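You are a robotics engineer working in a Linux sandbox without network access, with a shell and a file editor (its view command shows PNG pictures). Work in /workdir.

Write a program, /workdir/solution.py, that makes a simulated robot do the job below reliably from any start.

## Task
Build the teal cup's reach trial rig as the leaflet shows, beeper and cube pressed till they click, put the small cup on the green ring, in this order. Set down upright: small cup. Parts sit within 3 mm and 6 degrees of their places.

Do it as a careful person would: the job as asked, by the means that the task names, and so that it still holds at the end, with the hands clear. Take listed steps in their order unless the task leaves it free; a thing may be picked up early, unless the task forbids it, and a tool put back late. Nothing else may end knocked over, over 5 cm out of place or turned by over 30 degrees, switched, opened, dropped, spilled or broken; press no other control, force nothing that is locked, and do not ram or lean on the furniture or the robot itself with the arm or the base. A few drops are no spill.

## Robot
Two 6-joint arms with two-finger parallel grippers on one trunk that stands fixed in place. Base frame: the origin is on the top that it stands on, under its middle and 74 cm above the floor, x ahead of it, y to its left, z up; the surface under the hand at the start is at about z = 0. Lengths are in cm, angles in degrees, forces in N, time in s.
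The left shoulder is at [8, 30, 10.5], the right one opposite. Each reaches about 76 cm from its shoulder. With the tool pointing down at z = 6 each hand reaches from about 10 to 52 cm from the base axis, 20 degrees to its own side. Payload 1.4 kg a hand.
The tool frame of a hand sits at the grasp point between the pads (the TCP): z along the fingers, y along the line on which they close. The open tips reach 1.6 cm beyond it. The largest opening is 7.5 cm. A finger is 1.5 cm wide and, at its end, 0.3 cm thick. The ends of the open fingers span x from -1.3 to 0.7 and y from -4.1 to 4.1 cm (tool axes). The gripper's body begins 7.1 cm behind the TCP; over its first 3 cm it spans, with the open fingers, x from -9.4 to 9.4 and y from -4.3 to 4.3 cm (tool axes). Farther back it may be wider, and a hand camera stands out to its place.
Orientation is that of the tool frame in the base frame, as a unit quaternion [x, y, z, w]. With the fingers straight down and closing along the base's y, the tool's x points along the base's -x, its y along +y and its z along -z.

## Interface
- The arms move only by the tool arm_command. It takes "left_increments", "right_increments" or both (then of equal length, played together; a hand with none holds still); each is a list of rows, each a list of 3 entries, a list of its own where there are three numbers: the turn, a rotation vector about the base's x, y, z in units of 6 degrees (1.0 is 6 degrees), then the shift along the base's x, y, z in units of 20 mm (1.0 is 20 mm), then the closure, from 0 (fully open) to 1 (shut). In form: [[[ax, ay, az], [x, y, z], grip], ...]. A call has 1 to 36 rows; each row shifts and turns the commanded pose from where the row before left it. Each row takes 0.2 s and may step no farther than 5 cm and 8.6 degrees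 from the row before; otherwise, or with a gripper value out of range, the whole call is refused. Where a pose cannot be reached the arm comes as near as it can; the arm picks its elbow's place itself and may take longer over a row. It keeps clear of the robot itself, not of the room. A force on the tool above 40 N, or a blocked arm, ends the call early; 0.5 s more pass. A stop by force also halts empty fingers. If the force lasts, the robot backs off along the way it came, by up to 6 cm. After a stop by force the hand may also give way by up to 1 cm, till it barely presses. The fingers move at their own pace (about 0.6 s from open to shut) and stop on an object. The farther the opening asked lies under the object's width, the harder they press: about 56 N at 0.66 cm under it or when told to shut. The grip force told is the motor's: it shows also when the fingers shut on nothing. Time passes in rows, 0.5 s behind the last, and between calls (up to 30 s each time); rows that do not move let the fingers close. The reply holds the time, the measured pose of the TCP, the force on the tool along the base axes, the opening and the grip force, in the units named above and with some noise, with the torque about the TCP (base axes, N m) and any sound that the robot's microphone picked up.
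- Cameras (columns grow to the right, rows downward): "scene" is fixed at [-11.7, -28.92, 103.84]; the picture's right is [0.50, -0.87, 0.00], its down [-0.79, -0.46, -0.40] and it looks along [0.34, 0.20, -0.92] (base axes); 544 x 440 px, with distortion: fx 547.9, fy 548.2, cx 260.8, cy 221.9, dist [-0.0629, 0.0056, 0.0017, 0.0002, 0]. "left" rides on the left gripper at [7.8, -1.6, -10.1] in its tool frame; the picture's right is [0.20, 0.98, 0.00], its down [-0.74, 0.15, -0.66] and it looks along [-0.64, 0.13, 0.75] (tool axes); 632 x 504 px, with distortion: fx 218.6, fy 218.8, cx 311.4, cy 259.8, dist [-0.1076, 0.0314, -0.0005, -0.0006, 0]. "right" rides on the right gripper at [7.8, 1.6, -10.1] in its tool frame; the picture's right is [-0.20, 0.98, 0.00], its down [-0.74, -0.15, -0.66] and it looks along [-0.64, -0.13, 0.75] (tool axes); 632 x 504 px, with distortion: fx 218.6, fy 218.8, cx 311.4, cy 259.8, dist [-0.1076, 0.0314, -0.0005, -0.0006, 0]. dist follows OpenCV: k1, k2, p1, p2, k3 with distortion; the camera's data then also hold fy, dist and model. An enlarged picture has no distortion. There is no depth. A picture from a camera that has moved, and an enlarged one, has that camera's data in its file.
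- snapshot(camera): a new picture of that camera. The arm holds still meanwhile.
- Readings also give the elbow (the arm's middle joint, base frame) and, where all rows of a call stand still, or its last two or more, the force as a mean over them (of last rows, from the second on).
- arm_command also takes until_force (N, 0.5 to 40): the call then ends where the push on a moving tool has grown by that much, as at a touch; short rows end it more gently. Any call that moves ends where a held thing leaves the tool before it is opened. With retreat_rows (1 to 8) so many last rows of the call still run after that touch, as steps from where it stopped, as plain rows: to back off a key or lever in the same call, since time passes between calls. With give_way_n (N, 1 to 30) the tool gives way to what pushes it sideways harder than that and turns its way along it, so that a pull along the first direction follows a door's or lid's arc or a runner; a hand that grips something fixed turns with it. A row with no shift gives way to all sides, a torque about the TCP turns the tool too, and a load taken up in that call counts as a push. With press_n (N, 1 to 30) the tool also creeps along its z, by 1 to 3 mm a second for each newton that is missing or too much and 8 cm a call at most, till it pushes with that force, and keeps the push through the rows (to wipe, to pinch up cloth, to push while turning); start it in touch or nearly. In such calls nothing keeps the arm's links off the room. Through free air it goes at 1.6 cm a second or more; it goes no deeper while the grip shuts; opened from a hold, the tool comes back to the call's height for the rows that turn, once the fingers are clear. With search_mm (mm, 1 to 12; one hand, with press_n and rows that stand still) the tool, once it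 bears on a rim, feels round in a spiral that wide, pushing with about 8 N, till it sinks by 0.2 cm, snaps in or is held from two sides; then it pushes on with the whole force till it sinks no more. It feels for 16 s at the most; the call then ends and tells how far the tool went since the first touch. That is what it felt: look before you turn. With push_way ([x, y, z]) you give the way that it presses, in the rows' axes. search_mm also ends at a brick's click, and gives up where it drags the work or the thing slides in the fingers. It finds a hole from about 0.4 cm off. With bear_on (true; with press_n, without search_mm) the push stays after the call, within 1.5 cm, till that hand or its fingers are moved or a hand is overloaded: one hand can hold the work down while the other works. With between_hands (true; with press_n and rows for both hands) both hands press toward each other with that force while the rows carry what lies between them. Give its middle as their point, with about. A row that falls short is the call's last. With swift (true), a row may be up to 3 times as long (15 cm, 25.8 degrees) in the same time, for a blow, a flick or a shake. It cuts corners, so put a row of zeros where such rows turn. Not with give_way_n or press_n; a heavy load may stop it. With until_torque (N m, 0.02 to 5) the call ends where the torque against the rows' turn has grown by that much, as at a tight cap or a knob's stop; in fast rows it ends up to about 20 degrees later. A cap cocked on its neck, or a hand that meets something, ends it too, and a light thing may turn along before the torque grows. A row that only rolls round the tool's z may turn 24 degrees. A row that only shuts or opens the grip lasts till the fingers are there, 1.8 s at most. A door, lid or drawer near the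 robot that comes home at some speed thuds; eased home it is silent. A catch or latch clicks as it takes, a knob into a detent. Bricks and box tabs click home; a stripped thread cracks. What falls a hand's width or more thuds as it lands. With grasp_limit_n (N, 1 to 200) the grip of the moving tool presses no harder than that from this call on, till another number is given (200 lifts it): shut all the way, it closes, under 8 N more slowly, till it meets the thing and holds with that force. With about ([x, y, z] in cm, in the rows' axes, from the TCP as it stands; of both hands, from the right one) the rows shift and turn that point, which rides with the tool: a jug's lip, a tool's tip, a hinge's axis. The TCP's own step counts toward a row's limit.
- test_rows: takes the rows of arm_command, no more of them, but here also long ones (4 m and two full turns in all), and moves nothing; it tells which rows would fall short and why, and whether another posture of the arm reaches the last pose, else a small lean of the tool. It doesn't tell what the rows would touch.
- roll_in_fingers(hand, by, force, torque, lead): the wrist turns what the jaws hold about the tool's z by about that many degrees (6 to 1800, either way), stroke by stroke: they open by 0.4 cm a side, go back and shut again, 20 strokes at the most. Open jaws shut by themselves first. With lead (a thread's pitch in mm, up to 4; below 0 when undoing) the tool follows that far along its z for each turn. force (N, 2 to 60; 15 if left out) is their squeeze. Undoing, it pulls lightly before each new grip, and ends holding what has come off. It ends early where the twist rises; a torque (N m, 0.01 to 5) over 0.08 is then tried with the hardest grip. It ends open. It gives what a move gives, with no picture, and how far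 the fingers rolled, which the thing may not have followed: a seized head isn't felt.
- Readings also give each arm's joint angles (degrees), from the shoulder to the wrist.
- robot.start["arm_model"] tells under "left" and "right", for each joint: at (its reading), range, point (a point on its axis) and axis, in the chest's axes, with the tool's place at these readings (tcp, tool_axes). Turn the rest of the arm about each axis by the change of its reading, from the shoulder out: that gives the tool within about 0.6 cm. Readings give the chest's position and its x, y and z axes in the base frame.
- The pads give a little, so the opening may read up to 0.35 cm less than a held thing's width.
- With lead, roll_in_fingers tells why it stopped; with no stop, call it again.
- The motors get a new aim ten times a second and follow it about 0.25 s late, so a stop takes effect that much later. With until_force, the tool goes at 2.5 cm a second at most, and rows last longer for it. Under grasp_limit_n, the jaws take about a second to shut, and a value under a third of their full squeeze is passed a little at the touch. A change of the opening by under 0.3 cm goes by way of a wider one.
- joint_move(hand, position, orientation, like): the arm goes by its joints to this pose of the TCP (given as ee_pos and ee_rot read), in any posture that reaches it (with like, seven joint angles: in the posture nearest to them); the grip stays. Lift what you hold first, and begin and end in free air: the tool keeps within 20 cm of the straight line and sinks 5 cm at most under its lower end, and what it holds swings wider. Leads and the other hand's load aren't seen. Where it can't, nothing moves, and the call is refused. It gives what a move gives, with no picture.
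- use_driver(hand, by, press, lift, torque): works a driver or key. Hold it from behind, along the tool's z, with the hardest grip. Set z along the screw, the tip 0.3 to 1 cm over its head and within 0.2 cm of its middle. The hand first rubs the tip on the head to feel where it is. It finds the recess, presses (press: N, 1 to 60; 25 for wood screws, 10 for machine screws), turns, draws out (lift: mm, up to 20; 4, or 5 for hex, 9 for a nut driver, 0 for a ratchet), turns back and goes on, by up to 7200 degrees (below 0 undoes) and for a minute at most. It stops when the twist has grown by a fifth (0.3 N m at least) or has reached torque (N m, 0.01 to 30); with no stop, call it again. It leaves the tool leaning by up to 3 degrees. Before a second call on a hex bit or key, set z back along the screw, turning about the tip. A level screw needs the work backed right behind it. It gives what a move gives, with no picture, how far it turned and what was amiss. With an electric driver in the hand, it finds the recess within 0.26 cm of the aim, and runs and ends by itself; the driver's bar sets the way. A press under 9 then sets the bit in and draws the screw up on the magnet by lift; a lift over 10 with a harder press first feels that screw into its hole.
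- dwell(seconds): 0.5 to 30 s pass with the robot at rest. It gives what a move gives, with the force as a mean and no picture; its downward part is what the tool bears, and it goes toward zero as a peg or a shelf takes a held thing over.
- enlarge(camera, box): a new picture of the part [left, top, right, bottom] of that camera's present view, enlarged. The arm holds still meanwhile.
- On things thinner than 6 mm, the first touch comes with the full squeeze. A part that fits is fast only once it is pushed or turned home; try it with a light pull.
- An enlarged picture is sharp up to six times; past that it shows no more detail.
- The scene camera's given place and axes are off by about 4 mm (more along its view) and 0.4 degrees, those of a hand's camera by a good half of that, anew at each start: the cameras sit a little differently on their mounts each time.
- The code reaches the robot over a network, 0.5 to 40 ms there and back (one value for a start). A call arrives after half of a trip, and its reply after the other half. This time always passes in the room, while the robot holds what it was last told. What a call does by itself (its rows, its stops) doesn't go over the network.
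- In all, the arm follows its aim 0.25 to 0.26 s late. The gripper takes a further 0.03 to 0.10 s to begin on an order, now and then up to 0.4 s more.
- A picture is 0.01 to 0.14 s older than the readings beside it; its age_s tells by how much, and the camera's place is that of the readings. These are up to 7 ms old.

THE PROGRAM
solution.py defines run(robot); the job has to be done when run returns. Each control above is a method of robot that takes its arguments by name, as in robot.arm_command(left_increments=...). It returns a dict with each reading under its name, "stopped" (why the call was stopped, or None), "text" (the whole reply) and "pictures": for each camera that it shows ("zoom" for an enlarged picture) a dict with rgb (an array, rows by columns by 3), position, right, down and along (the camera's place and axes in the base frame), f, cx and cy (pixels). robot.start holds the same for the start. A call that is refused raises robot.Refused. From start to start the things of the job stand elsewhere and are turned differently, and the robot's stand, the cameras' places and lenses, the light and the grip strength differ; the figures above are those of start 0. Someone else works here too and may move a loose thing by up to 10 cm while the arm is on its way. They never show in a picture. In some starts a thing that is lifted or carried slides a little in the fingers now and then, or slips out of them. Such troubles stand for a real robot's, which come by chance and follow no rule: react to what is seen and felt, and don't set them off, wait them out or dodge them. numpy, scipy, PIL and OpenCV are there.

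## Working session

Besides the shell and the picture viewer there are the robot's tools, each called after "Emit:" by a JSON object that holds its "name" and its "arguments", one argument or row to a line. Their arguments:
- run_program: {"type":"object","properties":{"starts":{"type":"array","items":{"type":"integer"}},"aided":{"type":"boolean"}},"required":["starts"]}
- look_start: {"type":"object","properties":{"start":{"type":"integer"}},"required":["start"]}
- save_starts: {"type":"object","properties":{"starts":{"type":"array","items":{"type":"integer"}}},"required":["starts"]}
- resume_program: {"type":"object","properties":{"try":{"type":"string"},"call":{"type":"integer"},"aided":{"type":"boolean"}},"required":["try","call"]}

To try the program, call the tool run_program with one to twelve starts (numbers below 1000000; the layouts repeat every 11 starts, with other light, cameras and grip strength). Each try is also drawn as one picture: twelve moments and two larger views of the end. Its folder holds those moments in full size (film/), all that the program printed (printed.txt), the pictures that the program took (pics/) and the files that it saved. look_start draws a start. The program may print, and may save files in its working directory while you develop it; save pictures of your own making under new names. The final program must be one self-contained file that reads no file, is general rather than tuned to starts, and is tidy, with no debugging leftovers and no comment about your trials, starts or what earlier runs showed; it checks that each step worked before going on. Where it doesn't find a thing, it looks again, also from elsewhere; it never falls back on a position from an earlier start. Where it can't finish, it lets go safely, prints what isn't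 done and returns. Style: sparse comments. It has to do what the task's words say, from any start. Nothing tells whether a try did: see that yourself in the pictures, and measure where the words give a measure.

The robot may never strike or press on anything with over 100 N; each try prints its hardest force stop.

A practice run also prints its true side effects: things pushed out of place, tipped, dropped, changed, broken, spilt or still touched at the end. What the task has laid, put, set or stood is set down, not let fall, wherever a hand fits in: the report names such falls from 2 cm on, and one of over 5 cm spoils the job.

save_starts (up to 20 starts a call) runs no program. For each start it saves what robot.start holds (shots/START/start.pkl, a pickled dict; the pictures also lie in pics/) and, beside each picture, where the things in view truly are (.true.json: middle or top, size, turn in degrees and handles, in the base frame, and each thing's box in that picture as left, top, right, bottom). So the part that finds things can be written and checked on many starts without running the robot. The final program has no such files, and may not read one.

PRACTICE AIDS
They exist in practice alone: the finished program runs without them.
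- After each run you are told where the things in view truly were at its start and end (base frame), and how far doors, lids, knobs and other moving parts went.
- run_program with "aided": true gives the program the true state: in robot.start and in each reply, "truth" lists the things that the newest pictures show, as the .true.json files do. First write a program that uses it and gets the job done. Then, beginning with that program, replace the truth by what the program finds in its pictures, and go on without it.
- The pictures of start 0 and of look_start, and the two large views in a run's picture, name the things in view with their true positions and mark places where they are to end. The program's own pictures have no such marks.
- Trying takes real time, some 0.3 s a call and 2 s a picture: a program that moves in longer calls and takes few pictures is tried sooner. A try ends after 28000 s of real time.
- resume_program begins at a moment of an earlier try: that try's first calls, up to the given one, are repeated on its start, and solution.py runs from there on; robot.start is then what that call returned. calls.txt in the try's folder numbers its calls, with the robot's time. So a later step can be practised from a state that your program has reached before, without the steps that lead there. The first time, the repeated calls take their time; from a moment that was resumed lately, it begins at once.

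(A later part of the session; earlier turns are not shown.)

```bash
cd /workdir && cat src/g_job.py
```

```text
# ---------------------------------------------------------------- the job

@dataclass
class Part:
    grip_height: float      # of the pads above the underside
    width: float            # between the pads
    leans: tuple            # of the hand, the best liked first
    period: int             # the turn after which the part looks the same
    lift: float             # that frees it from where it stands
    entry: float            # the height over its place at which it meets its seat
    force: float            # that brings it home; none if it is just set down
    clicks: bool = False
    squeeze: float = 200


PARTS = dict(
    beeper=Part(2.55, 3.92, (0, 10, -10), 15, 2.5, 0.6, 10, clicks=True),
    post=Part(9.4, 2.0, (25, 15, 35, 5, -5), 90, 3.0, 2.2, 10),
    screen=Part(5.0, 0.45, (15, 25, 5, -5, 35), 180, 3.2, 8.8, 5),
    rail=Part(2.05, 2.85, (10, 0, 20, -10, 30), 180, 3.0, 1.03, 12),
    cube=Part(2.3, 3.6, (15, 25, 5, 35, -5), 90, 3.0, 1.2, 10, clicks=True),
    cup=Part(5.6, 6.6, (20, 30, 10, 0, 40, -10), 15, 3.5, 0.55, 0, squeeze=18))
SURVEY = np.array([[22, y, 0] for y in (-30, -2, -52, 14)], float)
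TURNING = 0.55              # the cost of mounting a part turned against the way it lies in the kit


class Job:
    def __init__(self, robot):
        self.robot, self.arm = robot, Arm(robot)
        self.world = World(robot, self.arm)
        self.planner, self.things = Planner(self.arm, self.world), self.world.things
        self.sockets, self.turn, self.origin, self.done = {}, None, None, []

    # ---- moving and looking

    def park_left_arm(self):
        start = reading_pose(self.robot.start, "left")
        shoulder = frame((6, 30, 0))
        poses = [raised(start, 3 * k) for k in range(2)]
        poses += [shoulder @ frame(yaw=5 * k) @ inverse(shoulder) @ poses[-1] for k in range(1, 8)]
        self.robot.arm_command(left_increments=increments(np.array(poses), 0))

    def travel(self, q, opening=None):
        if opening is not None:
            self.arm.closure = 1 - opening / 7.5
        self.arm.follow(self.planner.route(q, max(self.arm.opening, opening or 0)))

    def look_at(self, spot, rank):
        self.travel(self.planner.viewpoints(spot)[rank])
        self.world.snapshot()

    def survey(self):
        """Finds the base, the board with the parts on it, and the cup."""
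        world = self.world
        first = world.views[0]
        for rank in range(3):
            for spot in SURVEY:
                self.look_at(spot, rank)
                if first:
                    world.calibrate([first, world.views[0]])
                    first = None
                self.recognise()
                if all(name in self.things for name in ("base", "board", "cup")):
                    return
        raise Trouble("not found: " + ", ".join(name for name in ("base", "board", "cup") if name not in self.things))

    def recognise(self):
        if "base" in self.things:
            self.world.check([self.things["base"]], {})
        for name in ("base", "board", "cup"):
            if name not in self.things:
                thing = Thing(name, frame((0, 0, 0)))
                parts = [Thing(n, frame((*at, BOARD_TOP)), carrier=thing) for n, at in KIT.items()] if name == "board" else []
                self.things.update({t.name: t for t in [thing] + parts})
                if not self.world.seek(thing, [part for part in parts if part.kind != "post"]):
                    for t in [thing] + parts:
                        del self.things[t.name]

    def find(self, thing):
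        """Looks for a thing that isn't where it was: in the latest picture first, then from other places."""
        looks = [(thing.place.copy(), rank) for rank in range(3)] + [(spot, 0) for spot in SURVEY]
        while not self.world.take_bearings(thing).seek(thing):
            if not looks:
                raise Lost(f"the {thing.name} was not found")
            self.look_at(*looks.pop(0))

    def see_loose(self, thing):
        """Measures a part where it stands. False if it had to be looked for elsewhere."""
        world = self.world
        helpers = [t for t in self.things.values() if t is not thing and norm(t.place - thing.place) < 22 and t.kind != "cup"]
        own = {t: planar(0.05, 0.3) for t in helpers if t.kind not in ANCHORS}
        own[thing] = spread([0.3, 0.3, 0.03], [0.3, 0.3, 2.0])
        world.snapshot()
        if world.check([thing], own, helpers):
            self.find(thing)
            return False
        world.enlarge(apply(thing.pose, hull_points(thing)))
        own[thing] = spread([0.1, 0.1, 0.03], [0.3, 0.3, 1.0])
        world.check([thing], own, helpers, search=False)
        return True

    def see_held(self):
        """Measures the part in the hand, which may have slid."""
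        world, held = self.world, self.world.held
        self.keep_hold()
        world.snapshot()
        world.follow_slide()
        return any(not world.check([held], {held: world.in_hand(scale)}) for scale in (1, 4))

    def see_seat(self):
        """Measures the held part against the rig. False if the base had to be looked for elsewhere."""
        world, base, held = self.world, self.things["base"], self.world.held
        if not self.see_held():
            raise Trouble(f"the {held.name} is not seen in the hand")
        own = {t: self.play(t) for t in self.mounted}
        if world.check([base], {**own, held: world.in_hand(0.5)}, [held, *self.mounted]):
            self.find(base)
            return False
        foot = hull_points(held)
        foot = foot[foot[:, 2] < 2.5]
        world.enlarge(np.vstack([apply(held.pose, foot), apply(raised(held.pose, -2), foot)]))
        world.check([base, held], {**own, held: world.in_hand(0.6)}, self.mounted, search=False)
        return True

    @property
    def mounted(self):
        return [thing for thing in self.things.values() if thing.carrier is self.things["base"]]

    @staticmethod
    def play(thing):
        """How a mounted part may sit."""
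        if thing.kind == "cup":
            return spread([0.15, 0.15, 0.01], 0.1)
        return spread(0.03, [0.6, 0.6, 1.0]) if thing.kind == "post" else spread([0.1, 0.1, 0.05], 0.5)

    # ---- where the parts belong

    def seat(self, thing):
        base = self.things["base"].pose
        if thing.kind in ("beeper", "cup"):
            return base @ frame((*(BEEPER_SEAT if thing.kind == "beeper" else CUP_SEAT), PLATE_TOP))
        if thing.kind == "post":
            return base @ frame((self.sockets[thing.name] * POST_X, POST_Y, PLATE_TOP))
        if thing.kind == "cube":
            return self.things["rail"].pose @ frame((0, 0, 1.8))
        left, right = (apply(self.things[name].pose, POST_LENGTH * UP) for name in sorted(self.sockets, key=self.sockets.get))
        return frame((left + right) / 2 - PARTS[thing.kind].entry * UP, np.arctan2(*(right - left)[1::-1]) / DEG)

    # ---- picking up

    def choose_grasp(self, thing):
        """The tool's pose in the part's frame that suits both where it stands and where it goes."""
        part, seat = PARTS[thing.kind], self.seat(thing)
        grasps = np.array([[tool_frame((0, 0, part.grip_height), yaw, lean) @ frame((0.2, 0, 0))
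                            for yaw in range(0, 360, part.period)] for lean in part.leans])
        opening, top = min(7.5, part.width + 2), self.clear_height(thing)
        q, there = self.planner.rate(thing.pose @ grasps, opening)
        there += 0.3 * self.planner.rate(raised(thing.pose, max(top, part.lift)) @ grasps, opening)[1]
        seated, here = self.planner.rate(seat @ grasps, opening - 0.6, without=thing)
        here += self.planner.rate(raised(seat, part.entry + 0.3) @ grasps, part.width, without=thing)[1]
        cost = there[:, :, None] + here[:, None, :] + np.abs(q[:, :, None, 5] - seated[:, None, :, 5]) / 300
        cost += (np.abs(q[..., 5]) / 300 + 0.15 * np.arange(len(part.leans))[:, None])[..., None]
        cost += TURNING * (thing.kind not in ROUND) * (1 - np.eye(grasps.shape[1]))
        lean, yaw, _ = np.unravel_index(cost.argmin(), cost.shape)
        return grasps[lean, yaw]

    @staticmethod
    def clear_height(thing):
        """How far above its grasp the fingertips are well over a part."""
        return thing.high[2] - PARTS[thing.kind].grip_height + 1.7 + 1.8

    def close_in(self, thing):
        """Brings the open fingers round a part. False if it wasn't where it had been seen."""
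        arm, world = self.arm, self.world
        tolerance = spread([0.1, 0.1, 0.12], [0.8, 0.8, 1.0])
        grasp, above = self.choose_grasp(thing), self.clear_height(thing)
        self.travel(arm.solve(raised(thing.pose @ grasp, above))[0], min(7.5, PARTS[thing.kind].width + 2.2))
        if not self.see_loose(thing):
            return False
        target = frame(thing.place, yaw_of(thing.pose)) @ grasp
        arm.straight(raised(target, above - 1.4))
        arm.settle(raised(target, above - 1.4), (0, 0, 0), 2 * tolerance, 3)
        arm.straight(target)
        world.snapshot()
        if world.check([thing], {thing: planar(0.15, 1.0)}, [self.things["board"]]):
            arm.straight(raised(arm.now, above))
            return False
        arm.settle(frame(thing.place, yaw_of(thing.pose)) @ grasp, (0, 0, 0), tolerance, 4)
        return True

    def pick(self, thing):
        arm, world, part = self.arm, self.world, PARTS[thing.kind]
        for _ in range(6):
            arm.clicked = False
            if not self.close_in(thing):
                continue
            self.origin = thing.pose, thing.carrier
            lift = max(part.lift, part.entry + 1.5) if thing in self.mounted else part.lift
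            world.take(thing)
            arm.jaws(0, grasp_limit_n=part.squeeze)
            if self.is_held():
                world.grip[1, 3] = 0
                arm.straight(raised(arm.now, lift), stride=1.0)
                self.see_held()
                rise = thing.place[2] - self.origin[0][2, 3]
                # A slender part that is already out of its holder is safer kept than put back.
                if rise > lift - 1.0 or thing.kind in ("post", "screen") and rise > 1.5:
                    return
                arm.straight(raised(arm.now, -rise), stride=1.0, free=False)
            self.release(self.origin[1])
        raise Trouble(f"the {thing.name} could not be picked up")

    def is_held(self):
        width = PARTS[self.world.held.kind].width
        return abs(self.arm.opening - width) < min(0.45, width / 2)

    def keep_hold(self):
        if not self.is_held():
            raise Trouble(f"the {self.world.held.name} has left the fingers")

    def release(self, carrier):
        thing = self.world.held
        self.world.leave(carrier)
        self.arm.jaws(min(7.5, max(self.arm.opening, PARTS[thing.kind].width) + 1.4))
        self.arm.straight(raised(self.arm.now, self.clear_height(thing)), stride=1.0)

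    # ---- putting in place

    def choose_turn(self, thing):
        """Which of the part's like turns on its seat suits the arm best."""
        part, tip = PARTS[thing.kind], self.world.grip[:3, 3]
        turns = np.array([frame(yaw=yaw) for yaw in range(0, 360, part.period)])
        poses = self.seat(thing) @ turns @ inverse(self.world.grip)
        held, self.world.held = self.world.held, None
        q, cost = self.planner.rate(poses, min(7.5, part.width + 1.4), tip, without=thing)
        cost += self.planner.rate(raised(poses, part.entry + 0.3), part.width, tip, without=thing)[1]
        self.world.held = held
        cost[1:] += TURNING * (thing.kind not in ROUND)
        return turns[(cost + np.abs(q[:, 5] - self.arm.q[5]) / 300).argmin()]

    def offset(self, thing):
        """How far a part is from its place, in the axes of that place."""
        self.world.carry()
        return apply(inverse(self.seat(thing)), thing.place)

    def over_seat(self, height, shift=(0, 0)):
        """The tool's pose that puts the held part so high over its place."""
        return self.seat(self.world.held) @ frame((*shift, height)) @ self.turn @ inverse(self.world.grip)

    @property
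    def tip(self):
        return self.world.grip[:3, 3]

    @staticmethod
    def tolerance(thing):
        if thing.kind in ROUND:
            return spread([0.045, 0.045, 0.12] if thing.kind == "beeper" else [0.07, 0.07, 0.15], [1.2, 1.2, 12])
        return spread([0.045, 0.045, 0.12], [0.7, 0.7, 0.35 if thing.kind in ("screen", "rail") else 1.0])

    def line_up(self, thing, shift):
        """Brings the held part just over its seat and measures it there."""
        arm, entry, tolerance = self.arm, PARTS[thing.kind].entry, self.tolerance(thing)
        for _ in range(8):
            if self.has_clicked(thing):
                return
            if norm(self.offset(thing)[:2]) > 1.5 or self.turn is None:
                self.turn = self.choose_turn(thing)
                self.travel(arm.solve(self.over_seat(entry + 2.0), self.tip)[0])
                self.see_seat()
                continue
            arm.straight(self.over_seat(entry + 0.35), self.tip, stride=1.0)
            arm.settle(self.over_seat(entry + 0.3), self.tip, 2 * tolerance, 3)
            if self.see_seat() and norm(self.offset(thing)[:2]) < 0.5 and self.offset(thing)[2] > entry - 0.1:
                arm.settle(self.over_seat(entry + 0.25, shift), self.tip, tolerance)
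                return
        raise Trouble(f"the {thing.name} could not be lined up")

    def insert(self, thing, shift):
        """Lowers the held part in stages and presses it home, unless it catches on something."""
        arm, part = self.arm, PARTS[thing.kind]
        first = max(part.entry - 0.7, 0)
        for height in np.linspace(first, 0, int(np.ceil(first / 2.8)) + 1):
            if self.has_clicked(thing):
                break
            if height == first:
                arm.nudge(self.over_seat(height, shift), self.tip, self.tolerance(thing) * [1, 1, 1, 2, 2, 1], free=False)
            else:
                arm.straight(self.over_seat(height), self.tip, stride=0.8, free=False)
            for force in (4, 8):
                if self.offset(thing)[2] > height + 0.25:
                    arm.push(-force * UP, self.tip)
            if self.offset(thing)[2] > height + 0.3 and not arm.clicked:
                break
        if arm.clicked or self.offset(thing)[2] < 0.3:
            for force in (part.force / 2, part.force, 18, 26, 34):
                if force <= part.force or part.clicks and not arm.clicked:
                    arm.push(-force * UP, self.tip)
        arm.push(-1 * UP, self.tip)
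        return self.has_clicked(thing) if part.clicks else self.see_seat() and self.is_home(thing)

    def set_down(self, thing):
        """Lowers a part that has no seat to guide it until it just touches, and centres it there."""
        arm = self.arm
        arm.straight(self.over_seat(0.2), self.tip, stride=0.8)
        for attempt in range(5):
            arm.settle(self.over_seat(0.15), self.tip, self.tolerance(thing))
            if not self.see_seat():
                return False
            if self.is_home(thing, 0.11 + 0.02 * attempt):
                return True
        return False

    def place(self, thing):
        arm, part = self.arm, PARTS[thing.kind]
        self.turn = None
        for attempt in range(8):
            shift = 0.08 * (attempt > 1) * np.array([np.cos(2.4 * attempt), np.sin(2.4 * attempt)])
            self.line_up(thing, shift)
            if self.insert(thing, shift) if part.force else self.set_down(thing):
                return self.release(self.things["base"])
            self.keep_hold()
            arm.straight(raised(arm.now, max(0, part.entry + 0.5 - self.offset(thing)[2])), stride=1.0, free=False)
        raise Trouble(f"the {thing.name} did not go into its place")

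    def is_home(self, thing, slack=0.3):
        if norm(self.offset(thing)[:2]) > slack or tilt_of(thing.pose) > 5:
            return False
        foot = hull_points(thing)
        return apply(inverse(self.seat(thing)) @ thing.pose, foot[foot[:, 2] == thing.low[2]])[:, 2].max() < 0.4

    def is_near(self, thing):
        offset = self.offset(thing)
        return self.turn is not None and norm(offset[:2]) < 1.2 and offset[2] < PARTS[thing.kind].entry + 3.5

    def has_clicked(self, thing):
        self.arm.clicked &= PARTS[thing.kind].clicks and self.is_near(thing)
        return self.arm.clicked

    def see_mounted(self, thing):
        """Measures a part that has been let go of in its place, from other sides too if need be."""
        world, base = self.world, self.things["base"]
        offset = self.offset(thing)
        thing.pose = self.seat(thing) @ frame((*offset[:2] * (thing.kind == "cup"), 0)) @ self.turn
        own = {t: self.play(t) for t in self.mounted}
        world.unsettle("base", 0.1, 0.5)
        world.snapshot()
        for rank in range(3):
            if any(not world.check([base, thing], {**own, thing: own[thing] * scale}, self.mounted) for scale in (1, 4)):
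                return self.is_home(thing, 0.25)
            self.look_at(thing.place, rank)
            if world.check([base], {}):
                world.seek(base)
        return False

    def recover(self, thing):
        """Gets the hand into free air. A part that has left it is looked for right below."""
        if self.world.held and (self.has_clicked(thing) or not self.is_held()):
            near = self.is_near(thing)
            self.release(self.things["base"] if near else None)
            if not near:
                thing.pose = frame((*thing.place[:2], self.world.ground(thing.place)), yaw_of(thing.pose))
        else:
            self.arm.straight(raised(self.arm.now, 3), free=False)

    def mount(self, thing):
        self.turn = None
        for _ in range(5):
            try:
                if not self.world.held:
                    self.pick(thing)
                self.place(thing)
            except Trouble as trouble:
                print(f"{trouble}; trying again")
                self.recover(thing)
            if thing in self.mounted:
                clicked, seen = self.has_clicked(thing), self.see_mounted(thing)
                if clicked if PARTS[thing.kind].clicks else seen:
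                    return
        raise Trouble(f"the {thing.name} could not be put in its place")

    # ---- the whole job

    def assign_sockets(self):
        """The post nearer to the base goes first, into the socket that lies farther from the board."""
        base, board = self.things["base"], self.things["board"]
        posts = sorted(("post 1", "post 2"), key=lambda name: norm(self.things[name].place - base.place))
        far = -np.sign(apply(inverse(base.pose), board.place)[0])
        self.sockets = {posts[0]: far, posts[1]: -far}

    def build(self):
        self.park_left_arm()
        self.survey()
        self.assign_sockets()
        for name in ("beeper", *self.sockets, "screen", "rail", "cube", "cup"):
            self.mount(self.things[name])
            self.done.append(name)

    def withdraw(self):
        """Puts back whatever is still held, and takes the hand away from the rig."""
        arm, world = self.arm, self.world
        if world.held:
            target = self.origin[0] @ inverse(world.grip)
            self.travel(arm.solve(raised(target, PARTS[world.held.kind].lift), self.tip)[0])
            arm.settle(raised(target, PARTS[world.held.kind].lift), self.tip, self.tolerance(world.held))
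            arm.straight(target, self.tip, stride=0.8, free=False)
            self.release(self.origin[1])
        self.travel(self.planner.viewpoints(self.things["base"].place + 8 * UP)[0])


def run(robot):
    job = Job(robot)
    for stage in (job.build, job.withdraw):
        try:
            stage()
        except (Trouble, Lost, robot.Refused) as trouble:
            print(f"Stopped: {trouble}.")
    left = [name for name in (*KIT, "cup") if name not in job.done]
    print("Not in place: " + ", ".join(left) if left else "The rig is built and the cup is on its ring.")
```

```bash
cd /workdir && cat debug.py dev.py sec.sh stat.py t27.py t29.py t33.py; ls runs runs/018* | head -60
```

```text
# ================= DEBUG (not part of the final program)
import pickle, time, traceback, sys
np.set_printoptions(precision=2, suppress=True, linewidth=200)
LOG = []; STATE = dict(n=0, call=0, truth=None, job=None, pic=0)
def _draw(fit, k):
    v = fit.views[k]; im = v.rgb[:, :, ::-1].astype('u1').copy()
    for o in fit.found:
        if o.view is v:
            good = (o.quality > 0.3) & (np.abs(o.error()) < 1.2)
            for p, g in zip(o.pixels, good):
                cv2.circle(im, tuple(np.rint(p * 16).astype(int)), 14, (0, 255, 0) if g else (255, 0, 255), -1, cv2.LINE_AA, 4)
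    return im
SEEN = {}
def _truth(out):
    STATE['truth'] = out['truth']; job = STATE['job']; held = job and job.world.held
    names = dict(base='trial base', post='slotted post', screen='orange screen', rail='top rail', cube='marker cube', beeper='blue beeper', cup='small cup')
    for t in out['truth']:
        if 'centre' not in t: continue
        c = np.array(t['centre']); old = SEEN.setdefault(t['name'], [])
        if held and names[held.kind] == t['name']: STATE['was'] = t['name'], STATE['call']
        recent = STATE.get('was', (0, 0))[0] == t['name'] and STATE['call'] - STATE['was'][1] < 4
        if not recent and len(old) > (t['name'] == 'slotted post') and min(norm(c - o) for o in old) > 0.45: print('   !! MOVED', STATE['call'], t['name'], old[-1], '->', c, t.get('yaw'), t.get('tilt'))
        old.append(c)
class Spy:
    def __init__(s, r): s.r = r; s.start = r.start; s.Refused = r.Refused
    def __getattr__(s, name):
        f = getattr(s.r, name)
        def g(**kw):
            out = f(**kw); STATE['call'] += 1
            if out.get('truth'): _truth(out)
            if 'right_contact_force' in out: STATE['reply'] = out
            LOG.append((name, kw, {k: v for k, v in out.items() if k != 'pictures'}))
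            extra = [l for l in out.get('text', '').split('\n') if l and not l.startswith(('time', 'left', 'right', 'chest', 'taken')) and 'times; it has' not in l]
            if extra or out.get('stopped'): print('   !!', STATE['call'], name, out.get('stopped'), extra)
            return out
        return g
def _wrap(cls, name, after, before=None):
    f = getattr(cls, name)
    def g(s, *a, **k):
        pre = before(s, *a, **k) if before else None
        out = f(s, *a, **k); after(s, out, pre, *a, **k); return out
    setattr(cls, name, g)
def _rel(job):
    t = job.world.held
    if not t: return ''
    job.world.carry(); S = job.seat(t); d = apply(inverse(S), t.place)
    tw = twist_between(S, t.pose)
    return f'rel {d} tilt {t.pose[:2, 2] / DEG} yaw {wrap(yaw_of(t.pose) - yaw_of(S), PARTS[t.kind].period):.1f}' if norm(d[:2]) < 2 else ''
def _cmd(s, out, pre, aims, *a, **k):
    LOG.append(('state', s.aim.copy(), s.q.copy(), s.bias.copy(), pre))
    if VERBOSE: print(f'    [{STATE["call"]}] {sys._getframe(3).f_code.co_name if sys._getframe(2).f_code.co_name=="follow" else sys._getframe(2).f_code.co_name} at {s.now[:3,3]} lead {s.aim - s.q} F {np.array(STATE['reply']['right_contact_force'])} w {s.opening} {_rel(STATE["job"])}')
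_wrap(Arm, 'command', _cmd, lambda s, *a, **k: (s.aim.copy(), s.q.copy()))
def _refine(s, out, pre, *a, **k):
    if STATE.get('quiet'): return
    STATE['n'] += 1
    txt = ' '.join(f'{s.things[k].name}:{s.support(s.things[k])[0]:.2f}/{s.support(s.things[k])[1]:.0f}' for k in s.used)
    tw = twist_between(s.first['camera'], s.camera)
    print(f'  fit{STATE["n"]} [{STATE["call"]}] v{len(s.views)} {txt} dcam {tw[:3]} {tw[3:] / DEG}')
    cv2.imwrite(f'fit{STATE["n"]:03d}.jpg', _draw(s, len(s.views) - 1))
_wrap(Fit, 'refine', _refine)
def _accept(s, out, pre, fit):
    if s.held and norm(twist_between(pre, s.grip) / spread(0.45, 4)) > 1: print('   !! SLID', s.held.name, twist_between(pre, s.grip) / spread(1, 1))
    if s.held: print('     grip', s.grip[:3, 3], 'd', twist_between(pre, s.grip) / spread(1, 1), _rel(STATE['job']))
_wrap(World, 'accept', _accept, lambda s, fit: s.grip)
def _snap(s, out, pre):
    a = s.arm; LOG.append(('world', STATE['call'], dict(q=a.q.copy(), error=a.error.copy(), cov=s.covariance.copy(), eye=s.eye, opening=a.opening, grip=s.grip, held=s.held and s.held.name,
        things={n: (t.pose, getattr(t.carrier, 'name', t.carrier)) for n, t in s.things.items()})))
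_wrap(World, 'snapshot', _snap)
def _say(tag):
    def f(s, *a, **k): print(f'== {tag} {a[0].name if a else ""} call {STATE["call"]} t={STATE["reply"]["time"]} cpu={time.process_time():.0f}')
    return f
def _placed(s, out, pre, t):
    S = s.seat(t); print('   placed', t.name, apply(inverse(S), t.place), t.pose[:2, 2] / DEG, 'err', s.arm.error[:10])
    if t.name.split()[0] == STOP_AFTER and (t.kind != 'post' or all(s.things[n].carrier is s.things['base'] for n in s.sockets)): raise SystemExit
_wrap(Job, 'pick', lambda *a, **k: None, _say('pick')); _wrap(Job, 'place', lambda *a, **k: None, _say('place')); _wrap(Job, 'mount', _placed)
_wrap(Job, 'insert', lambda s, out, pre, *a: print('   inserted', out))
_wrap(Job, 'set_down', lambda s, out, pre, *a: print('   inserted', out))
_wrap(Job, 'recover', lambda *a, **k: None, lambda s, t: print('   !! recover', t.name, STATE['call']))
_wrap(Job, 'look_at', lambda *a, **k: None, lambda s, *a: print('   !! look_at', STATE['call']) if s.sockets else None)
def _slide(s, out, pre):
    STATE['quiet'] = False; d = norm(s.grip[:3, 3] - pre[:3, 3])
    if d > 0.1: print('   !! SCAN', STATE['call'], s.held.name, round(d, 1))
_wrap(World, 'follow_slide', _slide, lambda s: (STATE.update(quiet=True), s.grip)[1])
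_wrap(Job, 'find', lambda *a, **k: None, lambda s, t: print('   !! find', t.name))
def _surveyed(s, *a, **k): print({n: (t.place.round(1).tolist(), round(yaw_of(t.pose))) for n, t in s.things.items()})
_wrap(Job, 'survey', _surveyed)
_wrap(Job, 'choose_grasp', lambda s, out, pre, t: print('   grasp yaw', round(np.arctan2(-(t.pose @ out)[0, 1], (t.pose @ out)[1, 1]) / DEG), 'lean', round(-np.arcsin(out[2, 0]) / DEG)))
_wrap(Job, '__init__', lambda s, *a, **k: STATE.update(job=s))
_run = run
def run(robot):
    out = sys.stdout; sys.stdout = open('debug.txt', 'w'); end = 'OK'
    try: _run(Spy(robot))
    except SystemExit: pass
    except Exception as e: traceback.print_exc(file=sys.stdout); end = repr(e)
    finally:
        pickle.dump((LOG, {k: v for k, v in robot.start.items() if k != 'pictures'}), open('log.pkl', 'wb'))
        sys.stdout.close(); sys.stdout = out; print(end, ''.join(l[:120] for l in open('debug.txt') if ('!!' in l or 'trying again' in l or l.startswith(('Stopped', 'Not in'))) and 'heard: snap' not in l)[:700])
import glob,json,pickle,os,time,sys
for f in sorted(glob.glob('/workdir/src/[a-z]_*.py')): exec(compile(open(f).read(),f,'exec'))
from mont import mont
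np.set_printoptions(precision=2,suppress=True,linewidth=170)
def loadpic(f):
    f=f[:-4] if f.endswith('.png') else f
    P=json.load(open(f+'.json')); P['rgb']=cv2.imread(f+'.png')[:,:,::-1].copy(); return P
NAMES={'trial base':'base','slotted post':'post','orange screen':'screen','top rail':'rail','marker cube':'cube','blue beeper':'beeper','small cup':'cup'}
def truth_things(tr):
    out={}
    for t in tr:
        if t['name'] in NAMES:
            n=NAMES[t['name']]
            if n=='post': n='post 2' if 'post 1' in out else 'post 1'
            out[n]=Thing(n,frame([*t['centre'][:2],t['foot_top_z'][0]],t['yaw']))
    if all(k in out for k in KIT):
        A=np.array([KIT[k] for k in KIT]); B=np.array([out[k].place[:2] for k in KIT]); a=A-A.mean(0); b=B-B.mean(0)
        yaw=np.arctan2((a[:,0]*b[:,1]-a[:,1]*b[:,0]).sum(),(a*b).sum())/DEG
        T=frame((0,0,0),yaw); T[:2,3]=B.mean(0)-T[:2,:2]@A.mean(0); out['board']=Thing('board',T)
    return out
def draw(fit,k=0,s=1,outs=None):
    v=fit.views[k]; im=cv2.resize(v.rgb[:,:,::-1].astype('u1'),None,fx=s,fy=s,interpolation=cv2.INTER_CUBIC)
    for o in (fit.found if outs is None else outs):
        if o.view is v:
            good=(o.quality>0.3)&(np.abs(o.error())<1.2) if hasattr(o,'quality') else np.ones(len(o.pixels),bool)
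            for p,g in zip(o.pixels,good):
                cv2.circle(im,tuple(np.rint(((p+.5)*s-.5)*16).astype(int)),16 if s==1 else 22,(0,255,0) if g else (255,0,255),-1,cv2.LINE_AA,4)
    return im
def meas(r,h='right'):
    T=np.eye(4); T[:3,3]=r[h+'_ee_pos']; T[:3,:3]=Rotation.from_quat(r[h+'_ee_rot']).as_matrix(); return T
def shots_of(d):
    log=pickle.load(open(d+'/log.pkl','rb')); files=sorted(f for f in glob.glob(d+'/pics/*.png') if '/000_' not in f)
    out=[]; k=0
    for tag,cmd,r,p in log[1:]:
        if tag=='go': last=r
        if tag in('snap','zoom'):
            P=loadpic(files[k]); k+=1
            if tag=='snap': out.append(dict(r=last,cmd=cmd,views=[View(P)],truth=r.get('truth')))
            else: out[-1]['views'].append(View(P))
    return log[0][2],out

class FakeRobot:
    def __init__(s,start): s.start=start
def looks(d):
    """(call, world, truth) for each snapshot of a debug run."""
    LOG,st=pickle.load(open(d+'/log.pkl','rb')); st['pictures']={'right':loadpic(d+'/pics/000_right')}; truth=None
    files=sorted(f for f in glob.glob(d+'/pics/*.png') if '/000_' not in f)
    shots=[e for e in LOG if e[0] in('snapshot','enlarge')]
    if len(files)!=len(shots): print('pictures',len(files),'calls',len(shots))
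    k=-1
    for e in LOG:
        if e[0] in('snapshot','enlarge'): k+=1
        if e[0]=='snapshot': truth=e[2].get('truth')
        if e[0]=='world':
            c,s=e[1],e[2]
            def make(c=c,s=s,k=k):
                r=FakeRobot(st); a=Arm(r); a.q=s['q']; a.error=s['error'].copy(); a.opening=s['opening']; w=World(r,a); w.covariance=s['cov'].copy(); w.eye=s['eye']
                w.things={n:Thing(n,p) for n,(p,_) in s['things'].items()}
                for n,(_,by) in s['things'].items(): w.things[n].carrier=w.things.get(by,by)
                w.held=w.things.get(s['held']); w.grip=s['grip']; w.views=[View(loadpic(files[k]))]
                w.zooms=[View(loadpic(files[k+1]))] if k+1<len(files) and 'zoom' in files[k+1] else []
                return w
            yield c,s,make,truth
#!/bin/bash
# sec.sh run from to
sed -n "/== $2/,/== $3/p" /workdir/runs/$1/debug.txt | grep -v '^     grip.*XX' | sed 's/ lead \[[^]]*\]//; s/ dcam.*//; s/ [a-z]*\( [12]\)\?:[0-9.]*\/[0-9]\b//g; s/ err .*//; s/  */ /g; s/\[ /[/g; s/ at \[[^]]*\]//; s/grip \[[^]]*\] d \[[^]]*\]/ ->/; s/beeper:[^ ]* //; s/ w [0-9.]* / /' | cut -c1-130
import sys,re,glob
for d in sorted(sum((glob.glob('/workdir/runs/'+a+'*') for a in sys.argv[1:]),[])):
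    f=d+'/debug.txt'
    try: T=open(f).read()
    except: T=open(d+'/printed.txt').read()
    out=[]
    for sec in T.split('== ')[1:]:
        if sec.startswith('place'):
            name=sec.split(' call')[0][6:]; m=re.search(r'placed [a-z]+ ?\d? ?\[([^\]]*)\]',sec)
            z=float(m.group(1).split()[2]) if m else float('nan')
            out.append(f"{name[:4]}:v{len(re.findall(r'fit.* v2',sec))}n{sec.count('] nudge')}i{sec.count('inserted')}{'s' if 'snap' in sec else ''}/{z:.2f}")
    print(d.split('/')[-1],' '.join(out))
# proposals for every kind in the first snapshots of each run
from dev import *
import sys
for d in sorted(glob.glob('runs/01[34]_*')):
    out=[]
    for n,(c,s,make,truth) in enumerate(looks(d)):
        if n>1: break
        T=truth_things(truth or []); w=make()
        maps=paint_maps(w.views[0],w.camera,[w.hand()])
        for name in ('base','cup','beeper','cube','screen','rail'):
            if name not in T or not w.views[0].inside(apply(inverse(w.camera),T[name].centre),15): continue
            bounds=np.c_[WORK_AREA,[0,0 if name=='base' else BOARD_TOP],[-180,180]]
            L=likely_poses(w.views[0],w.camera,maps,[Thing(name,frame())],*bounds,5)
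            good=[(k,v) for k,(p,v) in enumerate(L) if norm(p[:2,3]-T[name].place[:2])<4.5]
            bad=[v for k,(p,v) in enumerate(L) if norm(p[:2,3]-T[name].place[:2])>=4.5]
            out.append(f'{name}:'+(f'#{good[0][0]} {good[0][1]:.2f}' if good else 'MISS')+(f'/{max(bad):.2f}' if bad else ''))
    print(d[5:],*out,flush=True)
from dev import *
for n in range(11):
    st=pickle.load(open(f'shots/{n}/start.pkl','rb')); tr=[]
    for cam in ('scene','left','right'):
        J=json.load(open(f'shots/{n}/pics/000_{cam}.true.json')); J=J if isinstance(J,list) else J['things']
        for t in J:
            if 'centre' in t and not any(u['name']==t['name'] and u['centre']==t['centre'] for u in tr): tr.append(t)
    job=Job(FakeRobot(st)); job.things.update(truth_things(tr)); out=[]
    if 'board' not in job.things or 'cup' not in job.things or 'base' not in job.things: print(n,list(job.things)); continue
    job.assign_sockets()
    for name in ("beeper", *job.sockets, "screen", "rail", "cube", "cup"):
        thing=job.things[name]; part=PARTS[thing.kind]; g=job.choose_grasp(thing)
        q,miss=job.arm.solve(thing.pose@g); a=job.planner.clearances(q[None],min(7.5,part.width+2.2),thing)[0]
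        job.arm.q=q; job.world.take(thing); job.turn=job.choose_turn(thing); T=job.over_seat(0); job.world.held=None
        q2,m2=job.arm.solve(T,job.tip); b=job.planner.clearances(q2[None],min(7.5,part.width+1.4),thing)[0]
        q3,m3=job.arm.solve(raised(T,part.entry+.3),job.tip)
        out.append(f'{name[:2]} l{-np.arcsin(g[2,0])/DEG:.0f} {a.min():.1f}/{b.min():.1f}'+(f'!{max(miss,m2,m3):.1f}' if max(miss,m2,m3)>.1 else ''))
        thing.pose=job.seat(thing)@job.turn; thing.carrier=job.things['base']
    print(n,' | '.join(out))
from dev import *
def rest(name,tilt):
    t=Thing(name,nudged(np.eye(4),np.array([0,0,0,0,tilt*DEG,0]))); P=apply(t.pose,hull_points(t))
    t.pose=frame((*-t.centre[:2],-P[:,2].min()))@t.pose; return t
for d,calls,tilts in (('017_start41',(45,47,49,53,57),(0,90)),('018_start109',(44,46,48,50),(0,90,65,45))):
  for c,s,make,truth in looks('runs/'+d):
    if c not in calls: continue
    w=make(); post=w.things['post 2']; w.take_bearings(post)
    tr=[t for t in truth if 'post' in t['name'] and t['tilt']>5]
    others=[t for t in w.things.values() if t is not post and t.kind not in ANCHORS]
    maps=paint_maps(w.views[0],w.camera,others+[w.hand()]); bounds=np.c_[WORK_AREA,[0,PLATE_TOP],[-180,180]]
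    print(d,c,[(t['centre'],t['tilt']) for t in tr])
    for tilt in tilts:
        R=rest('post',tilt); L=likely_poses(w.views[0],w.camera,maps,[R],*bounds,4); out=[]
        for p,v in L:
            p[2,3]=w.ground(p[:3,3]); post.pose=p@R.pose
            fit=w.fit([post],{post:spread([.8,.8,.3],[3,3,6])}).search().refine(); out.append(f'{post.centre[0]:.0f},{post.centre[1]:.0f} {v:.2f}/{fit.support(post)[0]:.2f}'); fit.undo()
        print('   ',tilt,' | '.join(out))
runs:
002_start5
003_start6
004_start10
004_start2
004_start7
006_start28
007_start1
007_start14
007_start22
007_start5
008_start8
008_start9
009_start0
010_start0
011_start1
011_start14
011_start2
011_start22
011_start3
011_start5
012_start5
013_start4
013_start6
013_start7
013_start8
014_start10
014_start12
014_start16
014_start25
014_start31
014_start35
014_start41
014_start9
015_start0
016_start3
017_start100
017_start25
017_start31
017_start41
018_start101
018_start102
018_start103
018_start104
018_start105
018_start106
018_start107
018_start108
018_start109
018_start110
018_start111
018_start112

runs/018_start101:
calls.txt
debug.txt
film
film.png
fit001.jpg
fit002.jpg
```

View /workdir/start0/pics/000_scene.png

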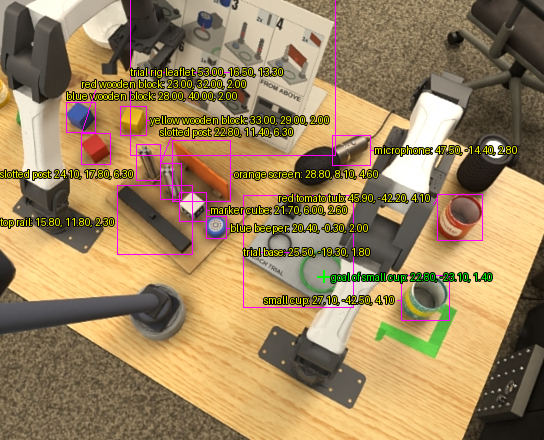

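```bash
cd /workdir && cp -r src tmp/src_018 && export OMP_NUM_THREADS=1 && time python3 t27.py 2>&1 | tail -20
```

```text
013_start4 base:#0 0.75/0.46 cup:#0 0.73/0.28 base:#0 0.59/0.31 beeper:#0 0.66/0.40 cube:#0 0.70/0.45 screen:#0 0.70/0.67 rail:#0 0.93/0.76
013_start6 base:#0 0.73/0.41 cup:#0 0.71/0.28 base:#0 0.59/0.31 beeper:#0 0.73/0.36 cube:#0 0.72/0.46 screen:#0 0.84/0.76 rail:#0 0.93/0.61
013_start7 base:#0 0.70/0.40 cup:#0 0.79/0.68 beeper:#0 0.67/0.47 cube:#0 0.73/0.54 screen:#0 0.90 rail:#0 0.81/0.73 beeper:#0 0.64/0.40 cube:#0 0.77/0.44 screen:#0 0.56/0.54 rail:#0 0.35/0.30
013_start8 base:#0 0.76/0.41 cup:#0 0.80/0.33 beeper:#0 0.73/0.46 cube:#0 0.68/0.47 screen:#0 0.81/0.73 beeper:#0 0.63/0.36 cube:#0 0.73/0.45 screen:#2 0.46/0.49 rail:#0 0.38/0.34
014_start10 base:#0 0.67/0.41 cup:#0 0.63 beeper:#0 0.49/0.26 base:#0 0.50/0.30 beeper:#0 0.71/0.40 cube:#0 0.65/0.45 screen:#0 0.72/0.72 rail:#0 0.93/0.70
014_start12 base:#0 0.60/0.39 cup:#0 0.76 beeper:#0 0.60/0.38 screen:#4 0.65/0.75 base:#0 0.55 beeper:#0 0.68/0.36 cube:#0 0.62/0.45 screen:#0 0.83 rail:#0 0.93/0.62
014_start16 base:#0 0.71/0.38 cup:#0 0.76/0.29 beeper:#0 0.49/0.35 beeper:#0 0.63/0.30 cube:#0 0.67/0.44 screen:MISS/0.63 rail:#0 0.45/0.41
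014_start25 base:#0 0.75/0.42 cup:#0 0.79/0.47 beeper:#0 0.73/0.47 cube:#0 0.76/0.47 screen:#0 0.92/0.72 base:#0 0.59/0.34 beeper:#0 0.81/0.46 cube:#0 0.77/0.49 screen:#0 0.82/0.81 rail:#0 0.72/0.59
014_start31 base:#0 0.59/0.35 cup:#0 0.67/0.60 beeper:#0 0.76/0.45 cube:#0 0.70/0.45 screen:#0 0.78/0.64 beeper:#0 0.66/0.46 cube:#0 0.75/0.44 screen:#0 0.68/0.58 rail:MISS/0.39
014_start35 base:#0 0.71/0.43 cup:#0 0.74/0.26 beeper:#0 0.57/0.36 screen:#2 0.77/0.78 base:#0 0.59/0.33 beeper:#0 0.68/0.36 cube:#0 0.63/0.44 screen:#0 0.83/0.69 rail:#0 0.93/0.65
014_start41 base:#0 0.77/0.41 cup:#0 0.83/0.33 beeper:#0 0.60/0.43 cube:#0 0.67/0.47 screen:#0 0.79/0.72 beeper:#0 0.64/0.45 cube:#0 0.79/0.46 screen:#1 0.57/0.58 rail:#0 0.42/0.38
014_start9 base:#0 0.66/0.35 cup:#0 0.68/0.47 beeper:#0 0.70/0.46 cube:#0 0.69/0.47 screen:#0 0.78/0.62 beeper:#0 0.66/0.38 cube:#0 0.75/0.42 screen:#0 0.68/0.58 rail:#4 0.32/0.40
real	4m59.712s
user	4m50.331s
sys	0m7.719s
```

```bash
cd /workdir && export OMP_NUM_THREADS=1 && time python3 t29.py 2>&1 | tail -20
```

```text
0 be l-0 0.9/0.5 | po l25 2.9/5.5 | po l25 4.0/3.4 | sc l15 3.2/1.3 | ra l10 0.4/2.1 | cu l15 0.6/1.1 | cu l40 4.0/1.8
1 be l-0 0.9/0.5 | po l35 2.2/5.6 | po l35 3.9/1.1 | sc l25 1.2/1.7 | ra l10 0.4/2.1 | cu l15 0.6/1.1 | cu l-0 4.0/0.9
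2 be l-0 0.9/0.5 | po l25 2.8/5.5 | po l35 3.8/1.1 | sc l25 2.9/1.7 | ra l10 0.4/2.1 | cu l15 0.6/1.1 | cu l-0 3.4/0.9
3 be l-0 0.9/0.5 | po l25 2.1/5.5 | po l25 4.7/5.5 | sc l15 3.2/1.3 | ra l-0 0.4/2.1 | cu l15 0.6/1.1 | cu l40 4.0/1.8
4 be l-0 0.9/0.5 | po l25 2.8/5.5 | po l35 3.9/1.1 | sc l25 3.2/1.7 | ra l10 0.4/2.1 | cu l15 0.6/1.1 | cu l10 3.9/1.0
5 be l-0 0.9/0.5 | po l25 2.1/5.5 | po l25 3.8/3.4 | sc l15 3.1/1.3 | ra l-0 0.4/2.1 | cu l15 0.6/1.1 | cu l40 4.0/1.4
6 be l-0 0.9/0.5 | po l25 2.9/5.5 | po l25 3.9/3.4 | sc l15 3.2/1.3 | ra l10 0.4/2.1 | cu l15 0.6/1.1 | cu l10 3.9/1.0
7 be l-0 0.9/0.5 | po l25 2.1/5.5 | po l25 4.8/5.5 | sc l15 2.5/1.3 | ra l-0 0.4/2.1 | cu l15 0.6/1.1 | cu l40 4.0/1.8
8 be l-0 0.9/0.5 | po l25 2.2/5.5 | po l25 4.0/3.4 | sc l15 3.2/1.3 | ra l-0 0.4/2.1 | cu l15 0.6/1.1 | cu l40 4.0/1.3
9 be l-0 0.9/0.5 | po l25 2.1/5.5 | po l25 1.5/5.5 | sc l15 3.2/1.3 | ra l-0 0.4/2.1 | cu l15 0.6/1.1 | cu l40 4.0/1.8
10 be l-0 0.9/0.5 | po l25 2.8/5.5 | po l35 4.0/1.1 | sc l25 3.2/1.7 | ra l10 0.4/2.1 | cu l15 0.6/1.1 | cu l10 2.8/1.0
real	0m50.660s
user	0m49.964s
sys	0m0.228s
```

```bash
cd /workdir && ./sec.sh 018_start109 'pick post 2' 'XXX' | head -50; echo ------; grep -n '!!' runs/018_start112/debug.txt | cut -c1-200 | head -30; ./sec.sh 018_start112 'pick screen' 'XXX' | head -60
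```

```text
== pick post 2 call 29 t=58.8 cpu=29
 grasp yaw 93 lean 25
 [30] travel F [-1.2 -3.1 -1.5] 
 fit22 [31] v1 board:0.55/45 post 1:0.63/69 post 2:0.84/87 cube:0.86/47 screen:0.87/43 rail:0.71/40
 fit23 [32] v2 board:0.54/138 post 1:0.54/171 post 2:0.64/328 cube:0.89/74 screen:0.82/123 rail:0.56/131
 [33] straight F [2.4 3.1 1.6] 
 [34] straight F [2. 3.6 0.7] 
 fit24 [35] v1 board:0.55/46 post 2:0.74/92
 [36] nudge F [0.6 0.4 -0.1] 
 [37] jaws F [-0.8 -0.9 -0.5] 
 [38] straight F [-1.5 -1.9 -0.6] 
 !! SCAN 39 post 2 2.1
 fit25 [39] v1 post 2:0.65/83
  -> 
 [40] straight F [1.1 3.5 4.9] 
 !! MOVED 41 marker cube [27.5 7.6 2.6] -> [27.5 7. 2.6] -87.0 0
 [41] jaws F [-0.3 -0.1 0.5] 
 [42] straight F [-1. -2.8 -0.8] 
 grasp yaw 93 lean 25
 [43] travel F [2.1 2.8 1.3] 
 fit26 [44] v1 board:0.48/45 post 1:0.56/66 post 2:0.16/85 cube:0.35/66 screen:0.84/43 rail:0.73/40
 !! find post 2
 fit27 [44] v1 board:0.49/43 post 1:0.56/66 cube:0.35/66 screen:0.84/43 rail:0.73/40
 fit28 [44] v1 post 2:0.07/76
 fit29 [44] v1 post 2:0.13/53
 fit30 [44] v1 post 2:0.04/80
 fit31 [44] v1 post 2:0.03/82
 fit32 [44] v1 post 2:0.02/50
 !! look_at 44
 [45] travel F [0.3 0.9 -0.4] 
 fit33 [46] v1 board:0.36/31 post 1:0.45/46 cube:0.40/44 screen:0.77/34 rail:0.59/55
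 fit34 [46] v1 post 2:0.04/66
 fit35 [46] v1 post 2:0.00/49
 fit36 [46] v1 post 2:0.03/50
 fit37 [46] v1 post 2:0.00/78
 fit38 [46] v1 post 2:0.03/69
 !! look_at 46
 [47] travel F [0.3 0.6 -0.2] 
 fit39 [48] v1 base:0.85/13 board:0.37/64 post 1:0.55/50 cube:0.16/58 screen:0.78/33 rail:0.75/55
 fit40 [48] v1 post 2:0.05/60
 fit41 [48] v1 post 2:0.09/48
 fit42 [48] v1 post 2:0.10/50
 fit43 [48] v1 post 2:0.11/33
 fit44 [48] v1 post 2:0.00/37
 !! look_at 48
 [49] travel F [0.3 0.8 -0.5] 
 fit45 [50] v1 board:0.39/28 post 1:0.43/44 cube:0.34/44 screen:0.77/38 rail:0.67/42
 fit46 [50] v1 post 2:0.00/60
 fit47 [50] v1 post 2:0.07/73
 fit48 [50] v1 post 2:0.04/56
------
15:   !! MOVED 4 orange screen [35.3  8.6  4.6] -> [35.4  9.7  4.6] -95.0 0
48:   !! 26 arm_command None ['heard: snap']
69:   !! SCAN 42 post 2 2.7
89:   !! SCAN 57 post 2 0.3
203:   !! find screen
213:   !! find screen
223:   !! find screen
259:   !! recover screen 155
316:   !! recover screen 203
374:   !! recover screen 252
429:   !! recover screen 298
483:   !! recover screen 343
== pick screen call 124 t=206.5 cpu=78
 grasp yaw 80 lean 25
 [125] travel F [-1.9 -1.3 -0.6] 
 fit60 [126] v1 board:0.70/61 cube:0.70/72 screen:0.39/62 rail:0.73/40
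 !! find screen
 fit61 [126] v1 board:0.73/61 cube:0.70/72 rail:0.73/40
 fit62 [126] v1 screen:0.41/57
 fit63 [126] v1 screen:0.44/48
 fit64 [126] v1 screen:0.15/36
 fit65 [126] v1 screen:0.38/46
 fit66 [126] v1 screen:0.20/53
 grasp yaw 80 lean 15
 [127] travel F [-1. -2.7 -0.8] 
 fit67 [128] v1 board:0.65/51 cube:0.66/71 screen:0.28/57 rail:0.73/50
 !! find screen
 fit68 [128] v1 board:0.65/51 cube:0.66/71 rail:0.73/50
 fit69 [128] v1 screen:0.42/48
 fit70 [128] v1 screen:0.26/46
 fit71 [128] v1 screen:0.38/51
 fit72 [128] v1 screen:0.21/45
 fit73 [128] v1 screen:0.25/58
 grasp yaw 80 lean 25
 [129] travel F [1.5 0.9 1.2] 
 fit74 [130] v1 board:0.69/64 cube:0.69/87 screen:0.35/59 rail:0.73/40
 !! find screen
 fit75 [130] v1 board:0.70/61 cube:0.69/87 rail:0.73/40
 fit76 [130] v1 screen:0.42/57
 fit77 [130] v1 screen:0.35/58
 fit78 [130] v1 screen:0.41/58
 fit79 [130] v1 screen:0.37/50
 fit80 [130] v1 screen:0.18/52
 grasp yaw 80 lean 25
 [131] travel F [-0.3 0.8 -0.9] 
 fit81 [132] v1 board:0.66/60 cube:0.70/79 screen:0.42/58 rail:0.74/39
 fit82 [133] v2 board:0.62/149 cube:0.73/217 screen:0.39/156 rail:0.67/80
 [134] straight F [2.2 1.3 -0.2] 
 [135] nudge F [0.1 -2.3 -0.8] 
 [136] nudge F [0.6 0.2 0.1] 
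 [137] straight F [0.3 0.5 -0.1] 
 fit83 [138] v1 board:0.66/67 screen:0.39/68
 [139] straight F [-1.9 -1.7 -1.4] 
 grasp yaw 80 lean 25
 [140] travel F [0.1 -0.4 -0.9] 
 fit84 [141] v1 board:0.68/62 cube:0.69/84 screen:0.42/58 rail:0.74/39
 fit85 [142] v2 board:0.62/154 cube:0.73/222 screen:0.39/156 rail:0.67/81
 [143] straight F [1.6 2. 1.1] 
 [144] nudge F [0.1 0.1 0.2] 
 [145] nudge F [0.8 0.9 0.9] 
 [146] straight F [1.2 1.2 1.9] 
 fit86 [147] v1 board:0.63/69 screen:0.38/65
 [148] straight F [-2.2 -2. -1.8] 
 grasp yaw 80 lean 25
 [149] travel F [-1.5 -1.8 -1.1] 
 fit87 [150] v1 board:0.70/59 cube:0.70/82 screen:0.42/58 rail:0.73/39
 fit88 [151] v2 board:0.62/153 cube:0.74/218 screen:0.39/156 rail:0.66/80
 [152] straight F [2.4 3. 0.9] 
 [153] straight F [-0.6 -1.8 -0.3] 
 fit89 [154] v1 board:0.67/67 screen:0.36/67
 [155] straight F [-1.6 -1.5 -0.8] 
the screen could not be picked up; trying again
```

```bash
cd /workdir && for d in runs/01[3-8]_*; do echo "$d $(grep -hE '!! (SCAN|SLID|recover)|left the fingers|thud' $d/debug.txt | sed 's/   !! //; s/\[.*//' | cut -c1-40 | head -8 | tr '\n' ';')"; done; cat runs/017_start41/printed.txt | tail -12 | cut -c1-400; ./sec.sh 017_start41 'pick post 2' 'XXX' | head -30
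```

```text
runs/013_start4 
runs/013_start6 
runs/013_start7 
runs/013_start8 SLID cup ;
runs/014_start10 
runs/014_start12 
runs/014_start16 
runs/014_start25 
runs/014_start31 SLID cup ;SLID cup ;SLID cup ;
runs/014_start35 
runs/014_start41 SLID cube ;SLID cube ;SLID cube ;SLID cube ;
runs/014_start9 
runs/015_start0 
runs/016_start3 
runs/017_start100 SCAN 101 screen 0.3;SCAN 182 cube 0.6;SLID cup ;
runs/017_start25 SCAN 191 cup 0.3;
runs/017_start31 SCAN 46 post 2 0.3;SCAN 94 post 1 0.3;SCAN 137 screen 0.3;SCAN 199 cube 0.6;SCAN 233 cup 0.3;SCAN 235 cup 0.3;
runs/017_start41 the post 2 has left the fingers; trying ;recover post 2 40;recover post 2 65;recover post 2 89;recover post 2 113;recover post 2 137;
runs/018_start101 SCAN 41 post 2 0.3;SLID screen ;
runs/018_start102 SCAN 193 cup 0.3;SCAN 196 cup 0.3;
runs/018_start103 SCAN 46 post 2 0.3;SCAN 48 post 2 0.3;SCAN 80 post 1 2.1;SCAN 131 screen 0.3;SCAN 204 cup 0.3;
runs/018_start104 SCAN 100 screen 0.3;
runs/018_start105 SCAN 175 cube 0.3;
runs/018_start106 SCAN 96 screen 0.6;SCAN 188 cup 0.3;
runs/018_start107 SCAN 74 post 1 0.3;SCAN 103 screen 0.6;
runs/018_start108 
runs/018_start109 SCAN 39 post 2 2.1;
runs/018_start110 SCAN 47 post 2 0.3;SCAN 82 post 1 0.6;SCAN 113 screen 0.6;SCAN 190 cube 0.3;
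runs/018_start111 
runs/018_start112 SCAN 42 post 2 2.7;SCAN 57 post 2 0.3;recover screen 155;recover screen 203;recover screen 252;recover screen 298;recover screen 343;
   !! look_at 85
   !! look_at 87
the post 2 was not found; trying again
   !! recover post 2 89
   !! look_at 91
   !! look_at 93
   !! look_at 95
   !! find post 2
   !! look_at 99
   !! look_at 101
   !! look_at 103
   !! 
== pick post 2 call 28 t=58.4 cpu=30
 grasp yaw -10 lean 25
 [29] travel F [0.2 0. -0.8] 
 fit24 [30] v1 board:0.40/64 post 1:0.60/74 post 2:0.59/94 cube:0.68/66 screen:0.70/39 rail:0.89/22
 fit25 [31] v2 board:0.44/201 post 1:0.45/207 post 2:0.47/351 cube:0.71/249 screen:0.76/132 rail:0.89/22
 [32] straight F [1.2 1.2 0.8] 
 [33] straight F [-0.3 0.3 0.9] 
 fit26 [34] v1 board:0.42/89 post 2:0.55/106
 [35] nudge F [0.9 0.6 0. ] 
 [36] nudge F [0. 1.6 0.5] 
 [37] jaws F [-0.3 0. 0.7] 
 [38] straight F [0. -0.9 -0.3] 
 fit27 [39] v1 post 2:0.51/93
  -> 
== place post 2 call 39 t=76.4 cpu=36
 [40] travel F [1.1 0.8 1.1] rel [-0.2 -0.12 4.54] tilt [-0.09 0.02] yaw -0.2
the post 2 has left the fingers; trying again
 !! recover post 2 40
 [41] jaws F [0.7 -1.1 0.7] 
 [42] straight F [-0.5 1.4 -1.6] 
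 fit28 [43] v1 base:0.72/134 post 2:0.01/71
 fit29 [43] v1 base:0.73/134 post 2:0.01/73
 !! look_at 43
 [44] travel F [0.2 0.4 0.2] 
 fit30 [45] v1 base:0.73/168
 fit31 [45] v1 base:0.74/168 post 2:0.00/53 beeper:0.87/23
 fit32 [45] v1 base:0.75/167 post 2:0.00/53 beeper:0.87/23
 !! look_at 45
 [46] travel F [1.1 -0.7 0.5] 
 fit33 [47] v1 base:0.74/132grep: runs/015_start0/debug.txt: No such file or directory
grep: runs/016_start3/debug.txt: No such file or directory
```

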